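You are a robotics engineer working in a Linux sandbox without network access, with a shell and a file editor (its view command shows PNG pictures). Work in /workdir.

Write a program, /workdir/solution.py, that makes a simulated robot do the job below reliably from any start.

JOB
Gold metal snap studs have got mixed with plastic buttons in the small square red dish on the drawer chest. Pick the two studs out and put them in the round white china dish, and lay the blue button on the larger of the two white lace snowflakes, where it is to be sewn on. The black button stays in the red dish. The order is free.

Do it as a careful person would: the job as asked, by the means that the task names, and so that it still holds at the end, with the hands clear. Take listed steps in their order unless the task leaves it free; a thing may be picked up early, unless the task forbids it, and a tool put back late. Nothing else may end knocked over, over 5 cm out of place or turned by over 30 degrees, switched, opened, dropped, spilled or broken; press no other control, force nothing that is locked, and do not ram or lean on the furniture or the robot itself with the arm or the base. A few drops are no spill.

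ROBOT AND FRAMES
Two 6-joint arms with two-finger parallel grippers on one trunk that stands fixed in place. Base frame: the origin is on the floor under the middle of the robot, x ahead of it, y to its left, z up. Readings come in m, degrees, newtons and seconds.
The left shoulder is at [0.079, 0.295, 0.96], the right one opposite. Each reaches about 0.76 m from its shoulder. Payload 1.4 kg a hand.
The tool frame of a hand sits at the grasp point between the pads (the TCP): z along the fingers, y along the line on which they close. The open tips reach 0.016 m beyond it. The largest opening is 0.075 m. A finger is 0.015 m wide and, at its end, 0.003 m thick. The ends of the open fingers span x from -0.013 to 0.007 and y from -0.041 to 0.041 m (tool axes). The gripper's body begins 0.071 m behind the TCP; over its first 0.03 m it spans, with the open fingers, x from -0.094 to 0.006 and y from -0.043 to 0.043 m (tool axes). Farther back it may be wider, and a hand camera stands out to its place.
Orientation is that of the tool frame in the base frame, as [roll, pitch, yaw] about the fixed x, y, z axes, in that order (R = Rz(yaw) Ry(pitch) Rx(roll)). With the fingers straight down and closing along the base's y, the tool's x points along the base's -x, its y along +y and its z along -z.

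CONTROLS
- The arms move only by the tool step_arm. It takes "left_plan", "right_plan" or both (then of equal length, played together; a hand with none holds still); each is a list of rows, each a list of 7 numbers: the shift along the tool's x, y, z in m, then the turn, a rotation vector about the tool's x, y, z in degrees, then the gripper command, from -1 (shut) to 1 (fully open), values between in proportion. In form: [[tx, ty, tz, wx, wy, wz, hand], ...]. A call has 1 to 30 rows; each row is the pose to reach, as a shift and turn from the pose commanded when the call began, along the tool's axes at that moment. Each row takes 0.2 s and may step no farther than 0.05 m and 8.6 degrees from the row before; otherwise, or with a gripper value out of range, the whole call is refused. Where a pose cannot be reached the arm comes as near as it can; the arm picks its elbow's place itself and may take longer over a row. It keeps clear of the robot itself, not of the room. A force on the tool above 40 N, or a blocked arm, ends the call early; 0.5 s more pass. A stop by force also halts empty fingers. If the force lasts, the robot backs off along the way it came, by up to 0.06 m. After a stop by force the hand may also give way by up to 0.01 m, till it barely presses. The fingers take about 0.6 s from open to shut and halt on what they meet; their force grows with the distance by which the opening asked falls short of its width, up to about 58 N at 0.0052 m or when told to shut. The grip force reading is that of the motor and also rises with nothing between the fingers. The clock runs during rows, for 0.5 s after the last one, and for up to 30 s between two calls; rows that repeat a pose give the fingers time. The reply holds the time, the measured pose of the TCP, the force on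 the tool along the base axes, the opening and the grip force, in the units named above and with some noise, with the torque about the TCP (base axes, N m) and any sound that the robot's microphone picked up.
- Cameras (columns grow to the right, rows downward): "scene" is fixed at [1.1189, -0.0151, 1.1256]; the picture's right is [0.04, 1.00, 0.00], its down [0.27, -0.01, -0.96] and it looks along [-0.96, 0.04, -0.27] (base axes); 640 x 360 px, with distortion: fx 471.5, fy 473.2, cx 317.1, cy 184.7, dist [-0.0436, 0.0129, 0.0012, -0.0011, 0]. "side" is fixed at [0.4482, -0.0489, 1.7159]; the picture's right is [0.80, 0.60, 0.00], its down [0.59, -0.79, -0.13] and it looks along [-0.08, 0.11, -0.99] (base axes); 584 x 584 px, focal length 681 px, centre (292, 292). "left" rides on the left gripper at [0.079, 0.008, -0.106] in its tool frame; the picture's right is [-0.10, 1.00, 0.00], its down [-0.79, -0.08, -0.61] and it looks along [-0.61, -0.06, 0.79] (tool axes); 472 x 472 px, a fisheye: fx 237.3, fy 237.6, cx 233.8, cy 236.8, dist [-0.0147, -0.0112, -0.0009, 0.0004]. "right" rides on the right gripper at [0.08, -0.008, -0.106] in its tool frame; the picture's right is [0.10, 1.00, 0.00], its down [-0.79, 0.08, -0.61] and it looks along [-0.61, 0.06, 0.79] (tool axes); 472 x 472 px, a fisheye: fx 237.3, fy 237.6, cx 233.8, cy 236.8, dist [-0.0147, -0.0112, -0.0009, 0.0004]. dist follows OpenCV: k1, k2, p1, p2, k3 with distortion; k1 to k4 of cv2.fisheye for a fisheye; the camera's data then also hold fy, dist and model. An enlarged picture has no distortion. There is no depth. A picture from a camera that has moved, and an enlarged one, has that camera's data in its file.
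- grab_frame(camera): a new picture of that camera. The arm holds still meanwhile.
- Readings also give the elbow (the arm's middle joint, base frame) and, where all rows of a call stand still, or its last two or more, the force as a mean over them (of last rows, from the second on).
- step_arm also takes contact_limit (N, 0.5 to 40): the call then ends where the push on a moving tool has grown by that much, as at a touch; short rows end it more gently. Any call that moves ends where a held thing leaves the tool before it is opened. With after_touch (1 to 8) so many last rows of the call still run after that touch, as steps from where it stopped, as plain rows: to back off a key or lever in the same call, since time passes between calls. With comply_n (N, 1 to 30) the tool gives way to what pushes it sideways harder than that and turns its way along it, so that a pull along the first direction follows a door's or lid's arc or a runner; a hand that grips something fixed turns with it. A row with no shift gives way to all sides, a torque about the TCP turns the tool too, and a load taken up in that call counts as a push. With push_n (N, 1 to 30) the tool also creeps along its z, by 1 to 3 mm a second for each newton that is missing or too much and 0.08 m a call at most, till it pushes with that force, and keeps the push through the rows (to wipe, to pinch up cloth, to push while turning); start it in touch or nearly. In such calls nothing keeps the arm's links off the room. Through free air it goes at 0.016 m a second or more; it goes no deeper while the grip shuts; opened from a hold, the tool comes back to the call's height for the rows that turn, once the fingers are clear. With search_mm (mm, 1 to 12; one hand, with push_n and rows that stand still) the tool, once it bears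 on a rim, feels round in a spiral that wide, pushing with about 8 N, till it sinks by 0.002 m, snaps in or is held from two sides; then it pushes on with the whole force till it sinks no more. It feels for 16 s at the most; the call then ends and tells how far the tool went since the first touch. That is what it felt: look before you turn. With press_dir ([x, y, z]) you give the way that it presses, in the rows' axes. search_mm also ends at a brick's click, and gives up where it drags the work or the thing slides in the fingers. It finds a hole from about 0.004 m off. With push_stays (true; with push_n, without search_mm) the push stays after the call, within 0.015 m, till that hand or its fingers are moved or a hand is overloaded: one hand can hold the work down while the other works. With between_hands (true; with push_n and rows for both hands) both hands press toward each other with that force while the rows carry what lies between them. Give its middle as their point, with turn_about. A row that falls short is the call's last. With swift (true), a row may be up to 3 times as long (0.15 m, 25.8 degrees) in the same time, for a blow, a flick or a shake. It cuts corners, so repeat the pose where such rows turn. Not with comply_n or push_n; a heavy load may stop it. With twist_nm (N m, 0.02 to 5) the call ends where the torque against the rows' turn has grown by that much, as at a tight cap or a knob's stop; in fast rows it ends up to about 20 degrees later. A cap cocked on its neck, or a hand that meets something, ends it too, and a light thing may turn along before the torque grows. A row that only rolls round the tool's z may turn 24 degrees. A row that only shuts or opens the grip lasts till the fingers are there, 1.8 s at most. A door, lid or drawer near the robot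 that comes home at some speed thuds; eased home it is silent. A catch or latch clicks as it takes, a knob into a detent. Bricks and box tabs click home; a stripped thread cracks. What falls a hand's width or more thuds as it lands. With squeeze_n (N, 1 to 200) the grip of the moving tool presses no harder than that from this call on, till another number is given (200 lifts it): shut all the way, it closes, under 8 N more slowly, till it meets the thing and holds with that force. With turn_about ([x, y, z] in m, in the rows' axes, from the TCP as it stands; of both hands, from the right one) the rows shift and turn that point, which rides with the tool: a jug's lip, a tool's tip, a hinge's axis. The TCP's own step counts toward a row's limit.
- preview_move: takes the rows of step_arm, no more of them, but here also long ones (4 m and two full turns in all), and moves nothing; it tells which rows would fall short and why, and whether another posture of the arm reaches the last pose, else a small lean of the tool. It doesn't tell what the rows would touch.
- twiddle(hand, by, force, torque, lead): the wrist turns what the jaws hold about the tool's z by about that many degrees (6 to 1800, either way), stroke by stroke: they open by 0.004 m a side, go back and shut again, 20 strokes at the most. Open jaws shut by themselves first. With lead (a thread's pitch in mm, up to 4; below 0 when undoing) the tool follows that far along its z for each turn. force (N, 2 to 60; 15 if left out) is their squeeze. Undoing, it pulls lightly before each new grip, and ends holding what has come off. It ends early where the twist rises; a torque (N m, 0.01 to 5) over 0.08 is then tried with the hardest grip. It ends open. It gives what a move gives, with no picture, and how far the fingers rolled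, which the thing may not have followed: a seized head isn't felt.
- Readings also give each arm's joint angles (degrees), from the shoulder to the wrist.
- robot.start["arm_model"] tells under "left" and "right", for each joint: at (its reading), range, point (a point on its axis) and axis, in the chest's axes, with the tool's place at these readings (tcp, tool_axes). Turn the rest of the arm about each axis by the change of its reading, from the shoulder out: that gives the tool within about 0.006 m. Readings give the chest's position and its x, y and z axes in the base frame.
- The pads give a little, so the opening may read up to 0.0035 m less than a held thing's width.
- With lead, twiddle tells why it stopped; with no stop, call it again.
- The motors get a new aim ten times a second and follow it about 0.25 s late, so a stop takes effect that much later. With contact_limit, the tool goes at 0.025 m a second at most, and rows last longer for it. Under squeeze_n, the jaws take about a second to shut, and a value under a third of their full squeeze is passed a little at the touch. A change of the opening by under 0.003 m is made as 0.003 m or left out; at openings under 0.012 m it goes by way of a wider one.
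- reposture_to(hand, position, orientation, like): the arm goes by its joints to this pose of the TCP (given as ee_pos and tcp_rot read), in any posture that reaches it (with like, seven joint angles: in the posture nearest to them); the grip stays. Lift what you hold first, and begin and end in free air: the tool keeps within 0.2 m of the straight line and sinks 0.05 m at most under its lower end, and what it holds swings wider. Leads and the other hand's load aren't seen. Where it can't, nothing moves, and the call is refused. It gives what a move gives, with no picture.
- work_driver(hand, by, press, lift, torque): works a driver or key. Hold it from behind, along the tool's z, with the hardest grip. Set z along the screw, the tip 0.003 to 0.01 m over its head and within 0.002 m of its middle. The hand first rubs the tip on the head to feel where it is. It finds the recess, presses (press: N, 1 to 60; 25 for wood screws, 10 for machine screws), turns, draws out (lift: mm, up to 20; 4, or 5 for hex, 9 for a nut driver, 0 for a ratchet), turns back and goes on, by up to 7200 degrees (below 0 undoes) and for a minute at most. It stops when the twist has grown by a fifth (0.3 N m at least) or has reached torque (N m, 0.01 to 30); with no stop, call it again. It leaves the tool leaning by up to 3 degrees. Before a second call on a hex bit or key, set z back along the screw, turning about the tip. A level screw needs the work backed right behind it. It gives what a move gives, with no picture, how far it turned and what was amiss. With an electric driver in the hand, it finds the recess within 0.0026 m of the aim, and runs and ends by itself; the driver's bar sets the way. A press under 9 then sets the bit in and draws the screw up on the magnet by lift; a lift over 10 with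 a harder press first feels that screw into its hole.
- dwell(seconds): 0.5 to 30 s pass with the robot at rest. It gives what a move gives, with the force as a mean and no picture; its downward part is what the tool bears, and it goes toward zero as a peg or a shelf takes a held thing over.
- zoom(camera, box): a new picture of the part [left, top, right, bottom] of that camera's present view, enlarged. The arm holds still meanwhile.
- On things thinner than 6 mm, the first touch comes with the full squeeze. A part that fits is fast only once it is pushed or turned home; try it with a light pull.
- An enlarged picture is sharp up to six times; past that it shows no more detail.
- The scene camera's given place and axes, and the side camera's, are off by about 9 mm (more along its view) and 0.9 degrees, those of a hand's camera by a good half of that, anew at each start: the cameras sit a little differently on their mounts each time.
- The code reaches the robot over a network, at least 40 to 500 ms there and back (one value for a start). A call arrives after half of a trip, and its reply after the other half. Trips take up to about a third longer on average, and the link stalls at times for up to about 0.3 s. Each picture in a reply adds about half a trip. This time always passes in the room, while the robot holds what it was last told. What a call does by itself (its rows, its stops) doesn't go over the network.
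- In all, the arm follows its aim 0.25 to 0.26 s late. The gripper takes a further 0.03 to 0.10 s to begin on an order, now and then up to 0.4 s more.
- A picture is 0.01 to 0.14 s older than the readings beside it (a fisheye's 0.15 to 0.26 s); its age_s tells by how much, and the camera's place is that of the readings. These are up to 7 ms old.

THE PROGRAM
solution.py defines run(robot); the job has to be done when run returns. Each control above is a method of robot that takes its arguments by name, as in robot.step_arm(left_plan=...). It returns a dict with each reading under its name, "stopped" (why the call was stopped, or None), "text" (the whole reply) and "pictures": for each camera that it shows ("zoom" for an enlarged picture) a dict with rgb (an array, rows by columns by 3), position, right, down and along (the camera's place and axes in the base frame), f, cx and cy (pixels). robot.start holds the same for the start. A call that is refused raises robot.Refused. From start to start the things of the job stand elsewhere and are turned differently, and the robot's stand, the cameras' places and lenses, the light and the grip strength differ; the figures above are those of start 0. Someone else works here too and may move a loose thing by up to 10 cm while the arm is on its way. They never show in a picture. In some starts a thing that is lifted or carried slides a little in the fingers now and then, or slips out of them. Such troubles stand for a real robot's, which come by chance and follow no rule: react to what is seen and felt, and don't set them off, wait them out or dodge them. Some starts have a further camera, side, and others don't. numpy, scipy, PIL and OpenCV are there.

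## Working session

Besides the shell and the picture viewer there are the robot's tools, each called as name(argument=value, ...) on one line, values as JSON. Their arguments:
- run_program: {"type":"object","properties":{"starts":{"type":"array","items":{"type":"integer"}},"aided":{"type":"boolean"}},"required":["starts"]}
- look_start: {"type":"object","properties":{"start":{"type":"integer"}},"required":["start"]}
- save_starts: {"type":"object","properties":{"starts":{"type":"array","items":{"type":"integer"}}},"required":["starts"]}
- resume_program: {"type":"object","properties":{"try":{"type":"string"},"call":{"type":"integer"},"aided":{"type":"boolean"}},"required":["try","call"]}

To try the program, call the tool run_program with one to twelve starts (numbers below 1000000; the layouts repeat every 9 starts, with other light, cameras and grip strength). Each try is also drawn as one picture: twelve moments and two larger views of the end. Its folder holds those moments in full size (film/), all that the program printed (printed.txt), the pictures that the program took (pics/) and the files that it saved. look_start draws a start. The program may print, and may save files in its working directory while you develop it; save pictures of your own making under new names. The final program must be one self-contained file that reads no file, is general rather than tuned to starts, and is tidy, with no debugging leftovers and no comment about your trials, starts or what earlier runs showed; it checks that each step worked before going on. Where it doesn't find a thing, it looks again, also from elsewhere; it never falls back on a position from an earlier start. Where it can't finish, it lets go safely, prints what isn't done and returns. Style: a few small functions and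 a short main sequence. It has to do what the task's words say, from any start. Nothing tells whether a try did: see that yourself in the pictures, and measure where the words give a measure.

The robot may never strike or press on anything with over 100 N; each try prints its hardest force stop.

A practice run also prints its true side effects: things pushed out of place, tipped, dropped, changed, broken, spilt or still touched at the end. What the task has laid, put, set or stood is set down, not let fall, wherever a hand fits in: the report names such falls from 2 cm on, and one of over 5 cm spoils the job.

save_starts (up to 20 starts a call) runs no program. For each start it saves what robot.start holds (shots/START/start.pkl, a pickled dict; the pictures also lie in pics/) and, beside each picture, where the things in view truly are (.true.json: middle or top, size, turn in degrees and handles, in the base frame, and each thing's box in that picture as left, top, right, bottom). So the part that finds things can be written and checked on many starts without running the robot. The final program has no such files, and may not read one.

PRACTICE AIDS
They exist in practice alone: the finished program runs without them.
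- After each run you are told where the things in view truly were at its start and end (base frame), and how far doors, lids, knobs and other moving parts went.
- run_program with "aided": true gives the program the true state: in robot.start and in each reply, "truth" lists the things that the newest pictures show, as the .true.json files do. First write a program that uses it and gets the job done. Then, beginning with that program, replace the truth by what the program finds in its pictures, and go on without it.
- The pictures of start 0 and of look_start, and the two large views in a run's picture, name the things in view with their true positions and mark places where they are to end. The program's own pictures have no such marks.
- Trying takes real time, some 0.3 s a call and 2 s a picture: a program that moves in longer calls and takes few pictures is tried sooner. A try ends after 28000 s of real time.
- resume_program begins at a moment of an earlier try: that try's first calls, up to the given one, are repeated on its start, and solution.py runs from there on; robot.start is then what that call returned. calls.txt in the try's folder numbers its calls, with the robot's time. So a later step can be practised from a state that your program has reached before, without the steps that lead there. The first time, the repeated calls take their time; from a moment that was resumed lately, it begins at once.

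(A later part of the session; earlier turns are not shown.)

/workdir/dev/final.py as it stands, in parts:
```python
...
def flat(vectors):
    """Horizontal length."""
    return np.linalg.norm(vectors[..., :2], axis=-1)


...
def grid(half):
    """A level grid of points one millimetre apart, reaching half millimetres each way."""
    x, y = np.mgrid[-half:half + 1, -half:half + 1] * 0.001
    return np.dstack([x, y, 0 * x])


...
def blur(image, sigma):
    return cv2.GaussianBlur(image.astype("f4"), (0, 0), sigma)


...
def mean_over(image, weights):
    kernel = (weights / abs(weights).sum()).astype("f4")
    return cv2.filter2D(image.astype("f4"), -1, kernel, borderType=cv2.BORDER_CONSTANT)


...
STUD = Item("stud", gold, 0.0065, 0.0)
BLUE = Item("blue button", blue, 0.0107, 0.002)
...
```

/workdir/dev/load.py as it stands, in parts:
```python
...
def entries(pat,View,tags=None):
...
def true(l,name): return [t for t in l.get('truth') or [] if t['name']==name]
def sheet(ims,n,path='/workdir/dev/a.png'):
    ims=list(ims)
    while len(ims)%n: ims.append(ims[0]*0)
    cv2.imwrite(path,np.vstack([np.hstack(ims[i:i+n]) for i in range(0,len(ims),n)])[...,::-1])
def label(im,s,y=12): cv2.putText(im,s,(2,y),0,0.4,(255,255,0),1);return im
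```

View /workdir/runs/009_start0/finger.png

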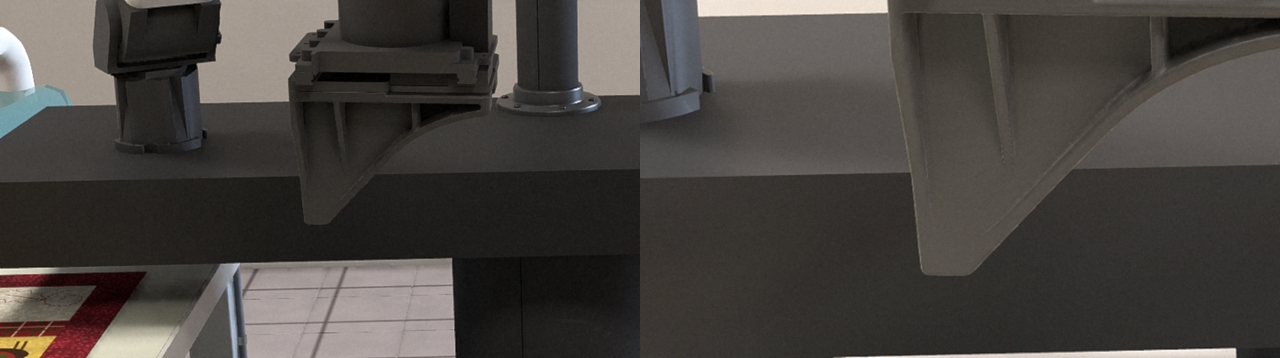

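```bash
cd /workdir && cat dev/tail.py dev/ed.py dev/b.sh dev/sheet.py dev/load.py; ls runs dev
```

```text
# ================= development logging =================
import pickle as _pk, traceback as _tb
np.set_printoptions(suppress=True,linewidth=200,precision=1)
LOG=[];TXT=[];SUM=[];TAG=['']
def note(*a): TXT.append(' '.join(str(x) for x in a))
def brief(*a): note('#',*a);SUM.append(' '.join(str(x) for x in a))
_move=Hand.move
def move(s,tip=None,*a,**k):
    t0=s.tip;held=s.holds;_move(s,tip,*a,**k);r=s.reply
    extra=[l for l in r['text'].split('\n') if not l.startswith(('left_','right_','chest','t:')) and 'joints allow' not in l]
    note(s.side[0],r['t'],TAG[-1],'want',((t0 if tip is None else tip)-t0)*1000,'moved',(s.tip-t0)*1000,'at',s.tip*1000,'F',r[s.side+'_wrist_force'],'gap',s.gap,r['stopped'] or '',extra or '')
    if r['stopped']: brief('STOP',r['t'],TAG[-1],str(r['stopped'])[:50],s.tip*1000)
    if k.get('squeeze_n')==SQUEEZE: brief('shut z%.1f g%.1f'%(s.tip[2]*1000,s.gap*1000))
    if held and s.opening>0: brief('rel z%.1f F%.1f'%(s.tip[2]*1000,r[s.side+'_wrist_force'][2]))
    elif held and not s.holds: brief('LOST',r['t'],TAG[-1],s.tip*1000)
Hand.move=move
_zoom=Hand.zoom
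def zoom(s,box,aim):
    v=_zoom(s,box,aim);d=dict(v.__dict__);d['rgb']=cv2.imencode('.jpg',v.rgb,[1,97])[1].tobytes()
    LOG.append(dict(tag=TAG[-1],side=s.side,view=d,pose=(s.tip,s.axes),gap=s.gap,t=s.reply['t'],pivot=s.pivot,eye=s.eye,eye_axes=s.eye_axes,sag=s.sag,table=s.table))
    return v
Hand.zoom=zoom
def wrap(name,after=None):
    f=globals()[name]
    def g(*a,**k):
        TAG.append(name)
        try: r=f(*a,**k)
        finally: TAG.pop()
        if after: after(r,*a)
        return r
    globals()[name]=g;return g
def sp(s): return 'None' if s is None else '%.2f %s %.0f'%(s.score,s.centre*1000,s.yaw)
def _meas(r,v,item,guess):
    p,R=LOG[-1]['pose'];y=R[:,1];fw=np.cross(y,UP)
    LOG[-1]['rel']=None if r is None else np.array([fw@(r-p),y@(r-p),r[2]-p[2]])*1000
    note('   meas',None if r is None else r*1000,'flat' if r is not None and r[2]==guess[2] else '','rel',LOG[-1]['rel'])
def _pick(r,h,*a): LOG[-1]['tag']='touch';brief('pick',r,'rel',LOG[-1].get('rel'),'g%.1f'%(h.gap*1000))
wrap('measure_item',_meas)
wrap('calibrate',lambda r,h:brief('\n ',h.side,'table %.0f'%(h.table*1000),'sag',Rotation.from_matrix(h.sag).as_rotvec(degrees=True),'eye',h.eye*1000))
wrap('locate',lambda r,h,p,*a:note('located',p.name,sp(h.known[p])))
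wrap('find_loose',lambda r,h,*a:brief('\n    t%.0f loose'%h.reply['t'],sp(r[0])))
wrap('count_on',lambda r,h,v,i,p:(brief('n=%d'%r),LOG[-1].update(tag='count')))
wrap('plan_grasp',lambda r,h,i,c,*a:brief('NOPLAN' if r is None else 'yaw%.0f lean%.0f op%.0f'%(np.degrees(np.arctan2(r[0][1,2],r[0][0,2]))-h.bearing(c),np.degrees(np.arccos(-r[0][2,2])),r[2]*1000)))
wrap('pick',_pick);wrap('rise');wrap('set_down');wrap('put_back',lambda *a:brief('PUTBACK'))
wrap('carry',lambda r,h,*a:brief('carry',None if r is None else r*1000,'g%.1f'%(h.gap*1000)))
TRAY,BOWL,FLAKE=[p._replace(find=wrap(p.find.__name__,lambda r,*a,n=p.name:note('   find',n,sp(r)))) for p in(TRAY,BOWL,FLAKE)]
_run=run
def run(robot):
    try: _run(robot)
    except BaseException: brief(_tb.format_exc());raise
    finally:
        _pk.dump(LOG,open('log.pkl','wb'));open('notes.txt','w').write('\n'.join(TXT)+'\n');open('brief.txt','w').write(' | '.join(SUM)+'\n')
class F:
    def __init__(s,p='dev/final.py'): s.p=p;s.s=open(p).read()
    def rep(s,a,b):
        assert s.s.count(a)==1,(s.s.count(a),a)
        s.s=s.s.replace(a,b)
    def between(s,a,b,new):
        i=s.s.index(a);j=s.s.index(b,i) if b else len(s.s);s.s=s.s[:i]+new+s.s[j:]
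    def save(s):
        open(s.p,'w').write(s.s);open('solution.py','w').write(open('dev/final.py').read()+open('dev/tail.py').read())
for d in /workdir/runs/$1*; do echo -n "== ${d##*/}"; sed -E 's/carry \[[^]]*\]/carry/;s/pick True //;s/\[ +/[/g;s/ +/ /g;s/ \]/]/g' $d/brief.txt; done
import pickle,numpy as np,cv2,sys,glob
L=[]
for d in sorted(glob.glob(sys.argv[1])):
    for l in pickle.load(open(d+'/log.pkl','rb')): l['run']=d.split('start')[-1]; L.append(l)
tags=sys.argv[2].split(',');n=int(sys.argv[3]);S=int(sys.argv[4])
L=[l for l in L if l['tag'] in tags or tags==['all']]
if len(sys.argv)>5: L=eval('L[%s]'%sys.argv[5]) if ':' in sys.argv[5] else [l for l in L if eval(sys.argv[5],dict(l))]
ims=[]
for l in L:
    im=l['view']['rgb']
    if isinstance(im,bytes): im=cv2.imdecode(np.frombuffer(im,'u1'),1)
    im=cv2.resize(im[...,::-1],(S,S),interpolation=cv2.INTER_AREA)
    cv2.putText(im,'%s %s %s %.0f'%(l['run'],l['side'][0],l['tag'],l['t']),(3,13),0,0.42,(0,255,255),1);ims.append(im)
print(len(ims))
while len(ims)%n: ims.append(ims[0]*0)
cv2.imwrite('/workdir/dev/a.png',np.vstack([np.hstack(ims[i:i+n]) for i in range(0,len(ims),n)]))
import pickle,glob,numpy as np,cv2
from scipy.spatial.transform import Rotation as Rot
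def spin(a): return Rot.from_euler('z',a,degrees=True).as_matrix()
def entries(pat,View,tags=None):
    for d in sorted(glob.glob(pat)):
        L=pickle.load(open(d+'/log.pkl','rb'))
        for i,l in enumerate(L):
            if tags and l['tag'] not in tags: continue
            v=View.__new__(View);v.__dict__.update(l['view'])
            if 'c' in l['view']: v.centre=v.c
            if isinstance(v.rgb,bytes): v.rgb=cv2.imdecode(np.frombuffer(v.rgb,'u1'),1)
            if np.allclose(l['sag'],np.eye(3)):
                last=[m for m in L if m['side']==l['side']][-1]
                p,R=l['pose'];Z=spin(np.degrees(np.arctan2(*(p-l['pivot'])[1::-1])));R=Z@last['sag']@Z.T@R
                v.place=p+R@last['eye'];v.axes=R@l['eye_axes']
            l['run']=d.split('start')[-1];l['i']=i
            yield l,v
def true(l,name): return [t for t in l.get('truth') or [] if t['name']==name]
def sheet(ims,n,path='/workdir/dev/a.png'):
    ims=list(ims)
    while len(ims)%n: ims.append(ims[0]*0)
    cv2.imwrite(path,np.vstack([np.hstack(ims[i:i+n]) for i in range(0,len(ims),n)])[...,::-1])
def label(im,s,y=12): cv2.putText(im,s,(2,y),0,0.4,(255,255,0),1);return im
dev:
a.png
an1.py
an2.py
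an3.py
an4.py
an5.py
b.sh
base.py
core.py
ed.py
final.py
kin.py
load.py
m_left.png
m_right.png
m_scene.png
m_side.png
map.png
mont.py
percep.py
sheet.py
t1.py
t2.py
t3.py
t4.py
t5.py
t6.py
t7.py
t8.py
tail.py
truth.py

runs:
002_start0
003_start1
003_start3
003_start5
004_start1
005_start0
005_start2
005_start4
005_start6
005_start7
005_start8
006_start20
006_start21
006_start22
007_start22
007_start23
007_start24
007_start25
008_start23
008_start26
008_start27
008_start28
008_start29
008_start30
008_start31
008_start32
009_start0
```

```bash
cd /workdir && for d in runs/008_* runs/007_start2[245]; do echo -n "${d##*/}: "; grep -o 'shut z[0-9.]* g[0-9.]*' $d/brief.txt | tr '\n' ' ' | sed 's/shut //g'; echo; done; python - <<'E'
import json,glob
for s in sorted(glob.glob('shots/*'))[:4]:
    for f in glob.glob(s+'/pics/*scene*.true.json'):
        T=json.load(open(f))
        T=T if isinstance(T,list) else T.get('things',T)
        if s.endswith('/0'):
            for t in T: print({k:t[k] for k in t if k not in('box',)})
E
python dev/sheet.py 'runs/008_start*' pick,touch 10 160 'run in("27","32") and side=="right" and int(t*10)%2==0'
```

```text
008_start23: z767.9 g11.5 z767.2 g11.9 z765.5 g21.0 
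008_start26: z766.0 g11.8 z765.8 g11.8 z772.6 g20.7 
008_start27: z769.6 g0.0 z773.8 g0.0 z771.5 g11.6 z768.0 g11.6 z766.2 g20.5 
008_start28: z768.9 g7.8 z766.8 g11.5 z766.1 g11.8 z765.0 g21.1 
008_start29: z766.0 g11.8 z765.6 g11.6 z765.3 g21.1 
008_start30: z765.5 g11.9 z765.1 g11.6 z764.4 g21.1 
008_start31: z764.4 g11.7 z764.7 g11.7 z765.8 g21.1 
008_start32: z767.4 g11.5 z767.8 g11.8 z768.5 g0.0 z769.6 g0.0 z768.3 g0.0 z769.5 g0.0 z768.5 g0.0 z768.1 g0.0 z768.0 g0.0 z768.0 g0.0 z767.5 g14.7 z766.4 g20.8 
007_start22: z765.3 g11.9 z764.4 g11.6 z765.3 g20.9 
007_start24: z768.6 g11.8 z768.1 g11.8 z767.4 g20.8 
007_start25: z768.1 g11.7 z767.5 g11.6 z765.1 g20.7 
{'name': 'snap stud', 'centre': [0.432, 0.078, 0.767], 'size': [0.013, 0.013, 0.004], 'yaw': -90.0, 'tilt': 1, 'foot_top_z': [0.764, 0.769]}
{'name': 'bead dish', 'centre': [0.447, -0.167, 0.78], 'size': [0.12, 0.117, 0.037], 'yaw': -96.0, 'tilt': 2, 'foot_top_z': [0.759, 0.8]}
{'name': 'snap stud', 'centre': [0.432, 0.042, 0.767], 'size': [0.013, 0.013, 0.004], 'yaw': -90.0, 'tilt': 1, 'foot_top_z': [0.765, 0.77]}
{'name': 'button', 'centre': [0.468, 0.042, 0.767], 'size': [0.022, 0.021, 0.004], 'yaw': -90.0, 'tilt': 1, 'foot_top_z': [0.765, 0.769]}
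{'name': 'large lace snowflake', 'centre': [0.47, 0.241, 0.763], 'size': [0.138, 0.138, 0.002], 'yaw': -78.0, 'tilt': 0, 'foot_top_z': [0.76, 0.767]}
{'name': 'button', 'centre': [0.468, 0.078, 0.766], 'size': [0.022, 0.021, 0.004], 'yaw': -90.0, 'tilt': 1, 'foot_top_z': [0.764, 0.768]}
{'name': 'stud dish', 'centre': [0.45, 0.06, 0.767], 'size': [0.08, 0.08, 0.012], 'yaw': -90.0, 'tilt': 1, 'foot_top_z': [0.76, 0.773]}
{'name': 'small lace snowflake', 'centre': [0.516, 0.145, 0.763], 'size': [0.1, 0.087, 0.002], 'yaw': -85.0, 'tilt': 1, 'foot_top_z': [0.76, 0.767]}
{'name': 'christmas stocking', 'centre': [0.55, -0.011, 0.762], 'corners': [[0.731, 0.046, 0.763], [0.58, 0.237, 0.763], [0.416, -0.037, 0.762], [0.462, -0.181, 0.76]], 'top_z': 0.769, 'own_corners': [[0.562, 0.219, 0.763], [0.433, -0.162, 0.761], [0.731, 0.046, 0.763], [0.643, 0.174, 0.764]], 'lies_open': 1.0}
{'name': 'top chest drawer', 'centre': [0.568, 0.08, 0.684], 'handles': [[0.379, 0.27, 0.71], [0.379, -0.124, 0.71]], 'moves': 'slides', 'axis': [-1.0, 0.0, 0.0], 'now': 0.0, 'shut_open': [0.0, 0.344]}
{'name': 'tumbler ruler', 'centre': [0.733, 0.201, 0.859], 'size': [0.476, 0.003, 0.186], 'yaw': -62.0, 'tilt': 37, 'foot_top_z': [0.784, 0.935]}
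{'name': 'quilted placemat', 'centre': [0.68, 0.177, 0.761], 'corners': [[0.904, 0.045, 0.762], [0.709, 0.433, 0.761], [0.46, 0.303, 0.762], [0.636, -0.065, 0.762]], 'top_z': 0.762, 'own_corners': [[0.472, 0.325, 0.762], [0.614, -0.054, 0.762], [0.899, 0.032, 0.762], [0.744, 0.41, 0.762]], 'lies_open': 1.0}
{'name': 'lace bowl', 'centre': [0.68, -0.141, 0.778], 'size': [0.217, 0.217, 0.037], 'yaw': -78.0, 'tilt': 0, 'foot_top_z': [0.76, 0.797]}
{'name': 'wrought easel', 'centre': [0.747, 0.204, 0.887], 'size': [0.129, 0.216, 0.252], 'yaw': -62.0, 'tilt': 0, 'foot_top_z': [0.759, 1.014]}
{'name': 'lace house', 'centre': [0.574, -0.443, 0.813], 'size': [0.152, 0.122, 0.134], 'yaw': -57.0, 'tilt': 0, 'foot_top_z': [0.747, 0.88]}
86
```

View /workdir/dev/a.png

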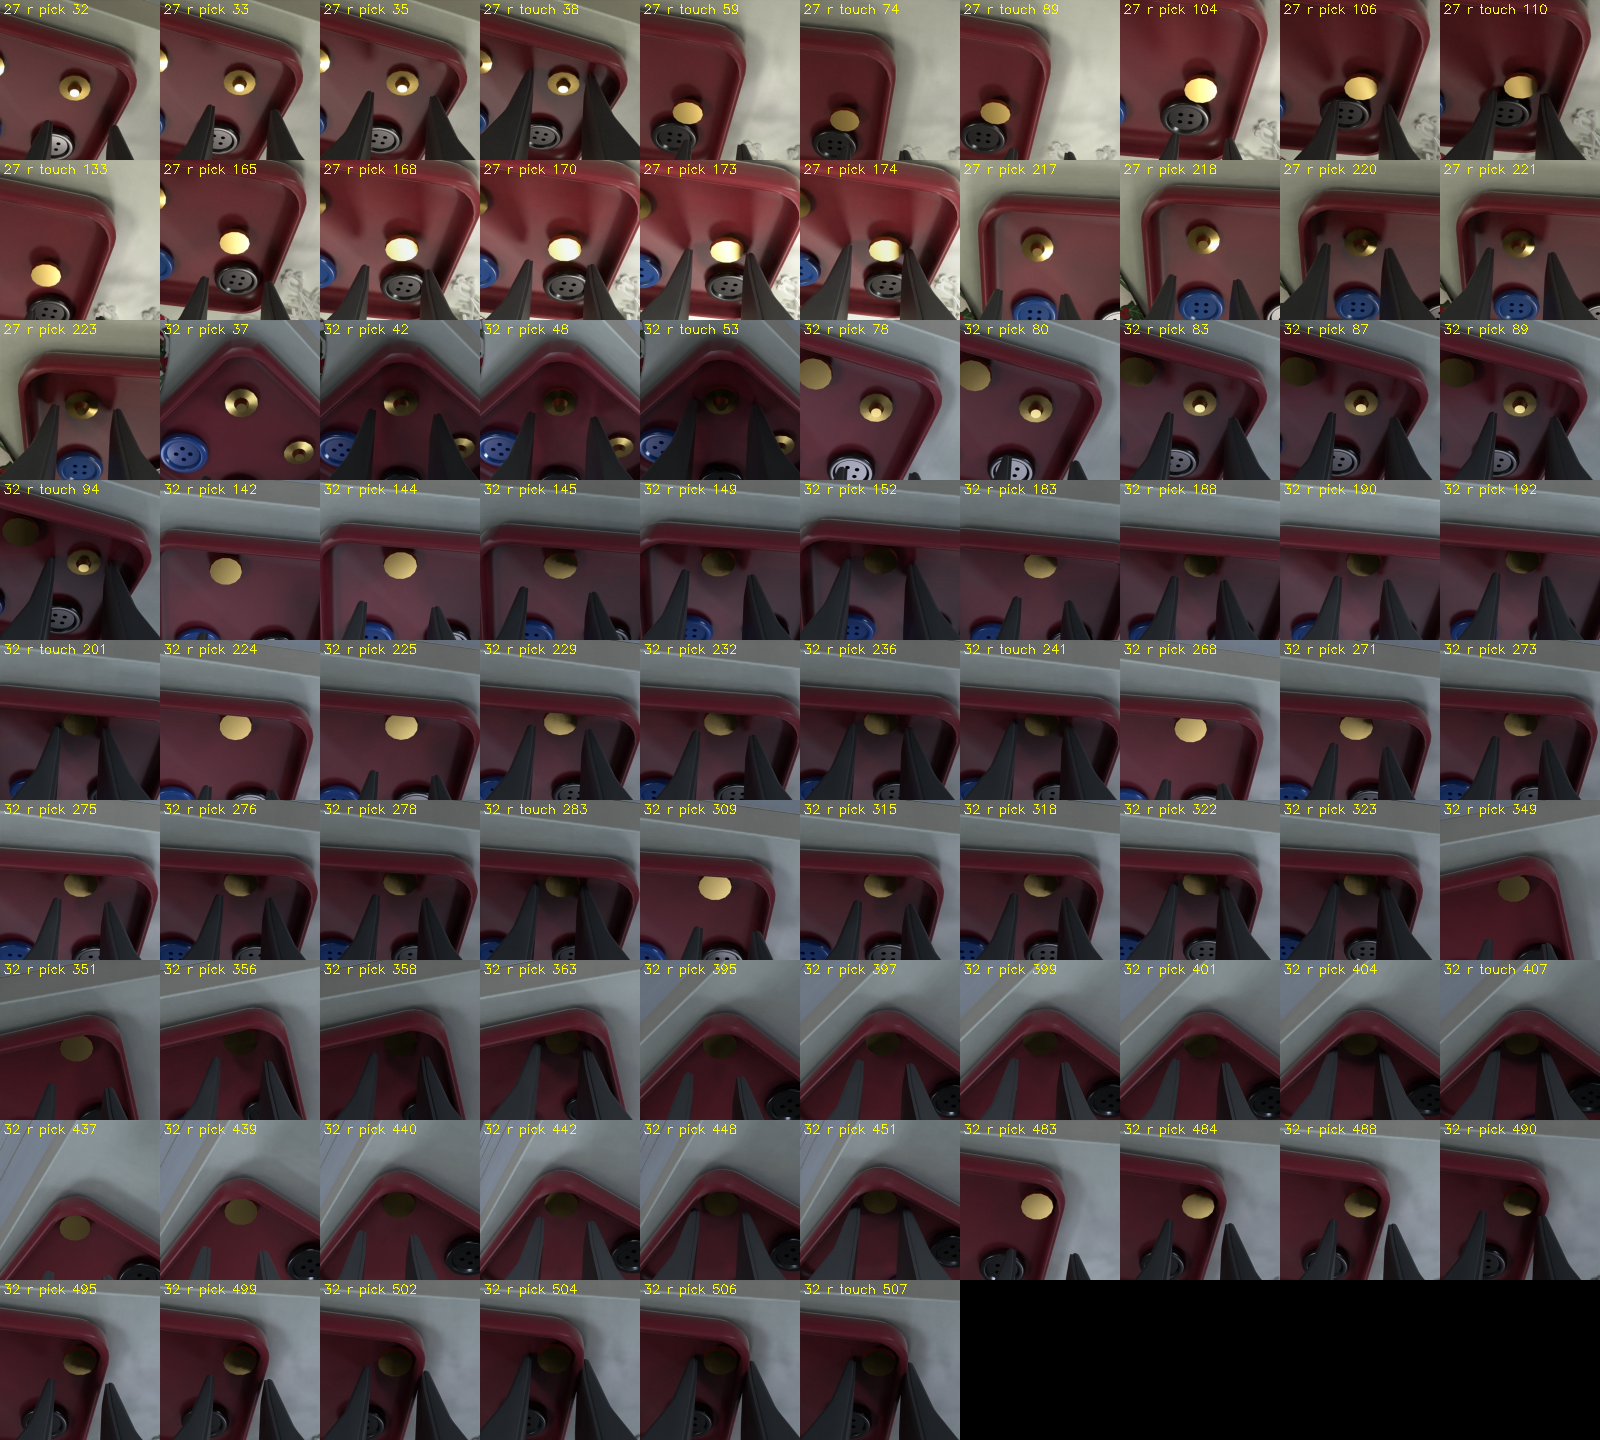

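View /workdir/start0/pics/000_side.png

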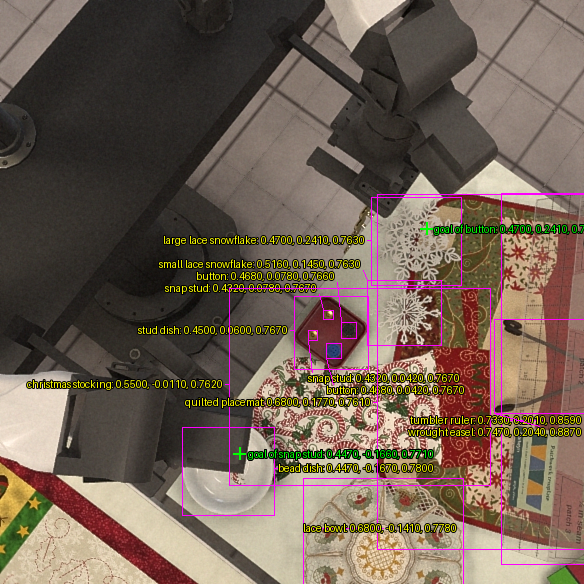

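```bash
cd /workdir && grep -n -B2 -A3 'meas None' runs/008_start27/notes.txt | cut -c1-200 | head -20
cat > dev/t9.py <<'E'
import sys,time;sys.path.insert(0,'dev')
from final import *
from load import entries,sheet,label
def above(view,centre,step,half):
    points=centre+grid(half)*step/0.001
    local=(points-view.place)@view.axes
    px=view.c+view.f*local[...,:2]/np.maximum(local[...,2:],1e-3)
    return cv2.remap(view.rgb,px.astype('f4'),None,cv2.INTER_CUBIC),points
def roundness(channels,radii,width,faint):
    slopes=[np.gradient(c) for c in channels]
    edges=sum((dx+1j*dy)**2 for dx,dy in slopes)/(np.sum(np.square(slopes),(0,1))+faint**2)
    around=grid(int(max(radii)+width)+1)*1000
    radial=np.exp(2j*np.arctan2(around[...,1],around[...,0]))
    rings=[radial*(abs(flat(around)-r)<width) for r in radii]
    return np.array([mean_over(edges.real,r.real)+mean_over(edges.imag,r.imag) for r in rings])
def measure(view,item,guess):
    step=0.00025
    image,points=above(view,guess,step,100)
    logs=np.log(blur(image,1.2)+8)
    ch=np.moveaxis(logs-0.7*logs.mean(2,keepdims=True),2,0)
    sizes=np.arange(0.88,1.13,0.04)
    R=roundness(ch,sizes*item.radius/step,1,0.015)
    col=mean_over(item.colour(image)>0,flat(grid(50))*step/0.001<item.radius)
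    S=R.max(0)*(0.5+0.5*np.minimum(1,col/0.5))
    i=np.unravel_index(S.argmax(),S.shape)
    far=flat(points-points[i])>0.002
    return image,points,i,S[i],sizes[R[:,i[0],i[1]].argmax()],col[i],S[far].max()
if __name__=='__main__':
    out=[]
    t=time.time()
    for l,v in entries(sys.argv[1],View,('pick','touch')):
        item=STUD if l['side']=='right' else BLUE
        im,pts,i,s,size,col,second=measure(v,item,v.aim)
        out.append((s,size,col,second,l,im,i,item))
    print(len(out),(time.time()-t)/len(out))
    a=np.array([o[:4] for o in out]);print(np.percentile(a,[0,1,5,50,95,100],axis=0).round(2));print('margin',np.percentile(a[:,0]/a[:,3],[0,1,5,50]).round(2))
    out.sort(key=lambda o:o[0]/o[3])
    ims=[]
    for s,size,col,second,l,im,i,item in out[:16]+out[20::len(out)//8][:8]:
        im=(255*(im/255)**0.6).astype('u1');cv2.circle(im,(int(i[1]),int(i[0])),int(size*item.radius/0.00025)+3,(0,255,0),1)
        ims.append(label(im,'%s %.0f s%.2f r%.2f c%.1f 2nd%.2f'%(l['run'],l['t'],s,size,col,second)))
    sheet(ims,8)
E
python dev/t9.py 'runs/008_*'
```

```text
64-r 57.4 pick want [18.  42.2  0. ] moved [12.5 38.3  0.4] at [445.6 104.7 874.4] F [-2.2, -2.2, 1.2] gap 0.0162  ["right hand out of reach, approached as far as the arm can: row 7 (row 7: the arm ca
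65-r 59.0 pick want [  2.5   3.7 -66.5] moved [  1.2   2.6 -73.3] at [446.7 107.3 801.1] F [-3.7, -4.2, -1.0] gap 0.0162  
66:   meas None  rel None
67-# pick False rel None g16.2
68-r 60.4 rise want [ 2.1  2.3 20.8] moved [-0.4 -0.7  8.1] at [446.3 106.6 809.2] F [0.6, 1.5, -1.7] gap 0.0162  
69-r 61.6 rise want [ 0.   0.  12.7] moved [ 1.1  2.  16.7] at [447.4 108.6 826. ] F [2.1, 2.9, -1.6] gap 0.0162  
--
80-r 72.2 pick want [13.7 36.1  0. ] moved [ 9.6 31.2  0.6] at [447.4 103.6 871.8] F [-1.0, -1.8, 1.0] gap 0.0167  ["right hand out of reach, approached as far as the arm can: row 7 (row 7: the arm ca
81-r 73.8 pick want [  1.1   4.6 -63.9] moved [ -1.9   4.2 -65.2] at [445.5 107.8 806.5] F [-7.4, -7.3, 0.4] gap 0.0167  
82:   meas None  rel None
83-# pick False rel None g16.7
84-r 75.0 rise want [ 1.6  1.7 15.4] moved [ 0.8 -0.7  3.3] at [446.3 107.1 809.8] F [-1.5, -1.1, -1.3] gap 0.0167  
85-r 76.2 rise want [ 0.   0.  12.1] moved [-0.3  0.6 10.5] at [446.  107.7 820.3] F [1.7, 2.6, -1.3] gap 0.0167  
--
96-r 87.2 pick want [ 3.4 45.2  0. ] moved [-0.4 38.3  0.1] at [445.7 105.2 872.9] F [-5.4, -6.3, 0.9] gap 0.0162  ["right hand out of reach, approached as far as the arm can: row 10 (row 10: the arm 
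97-r 88.8 pick want [  0.9   6.8 -65. ] moved [ -2.    7.9 -66.3] at [443.7 113.1 806.6] F [2.1, 2.2, 0.8] gap 0.0162  
98:   meas None  rel None
99-# pick False rel None g16.2
100-r 90.1 rise want [ 1.6  1.7 15.3] moved [-1.4 -1.3  2.8] at [442.3 111.8 809.4] F [-3.2, -2.1, -0.5] gap 0.0162  
101-r 91.2 rise want [ 0.   0.  12.5] moved [ 1.5  0.3 14.1] at [443.9 112.2 823.6] F [3.3, 4.7, 0.4] gap 0.0162  
356 0.06494496578580877
[[0.88 0.92 0.08 0.55]
 [0.98 0.94 0.16 0.57]
 [1.26 0.96 0.86 0.62]
 [1.47 1.   0.96 0.89]
 [1.53 1.04 1.   1.44]
 [1.56 1.12 1.   1.48]]
margin [1.   1.01 1.04 1.62]
```

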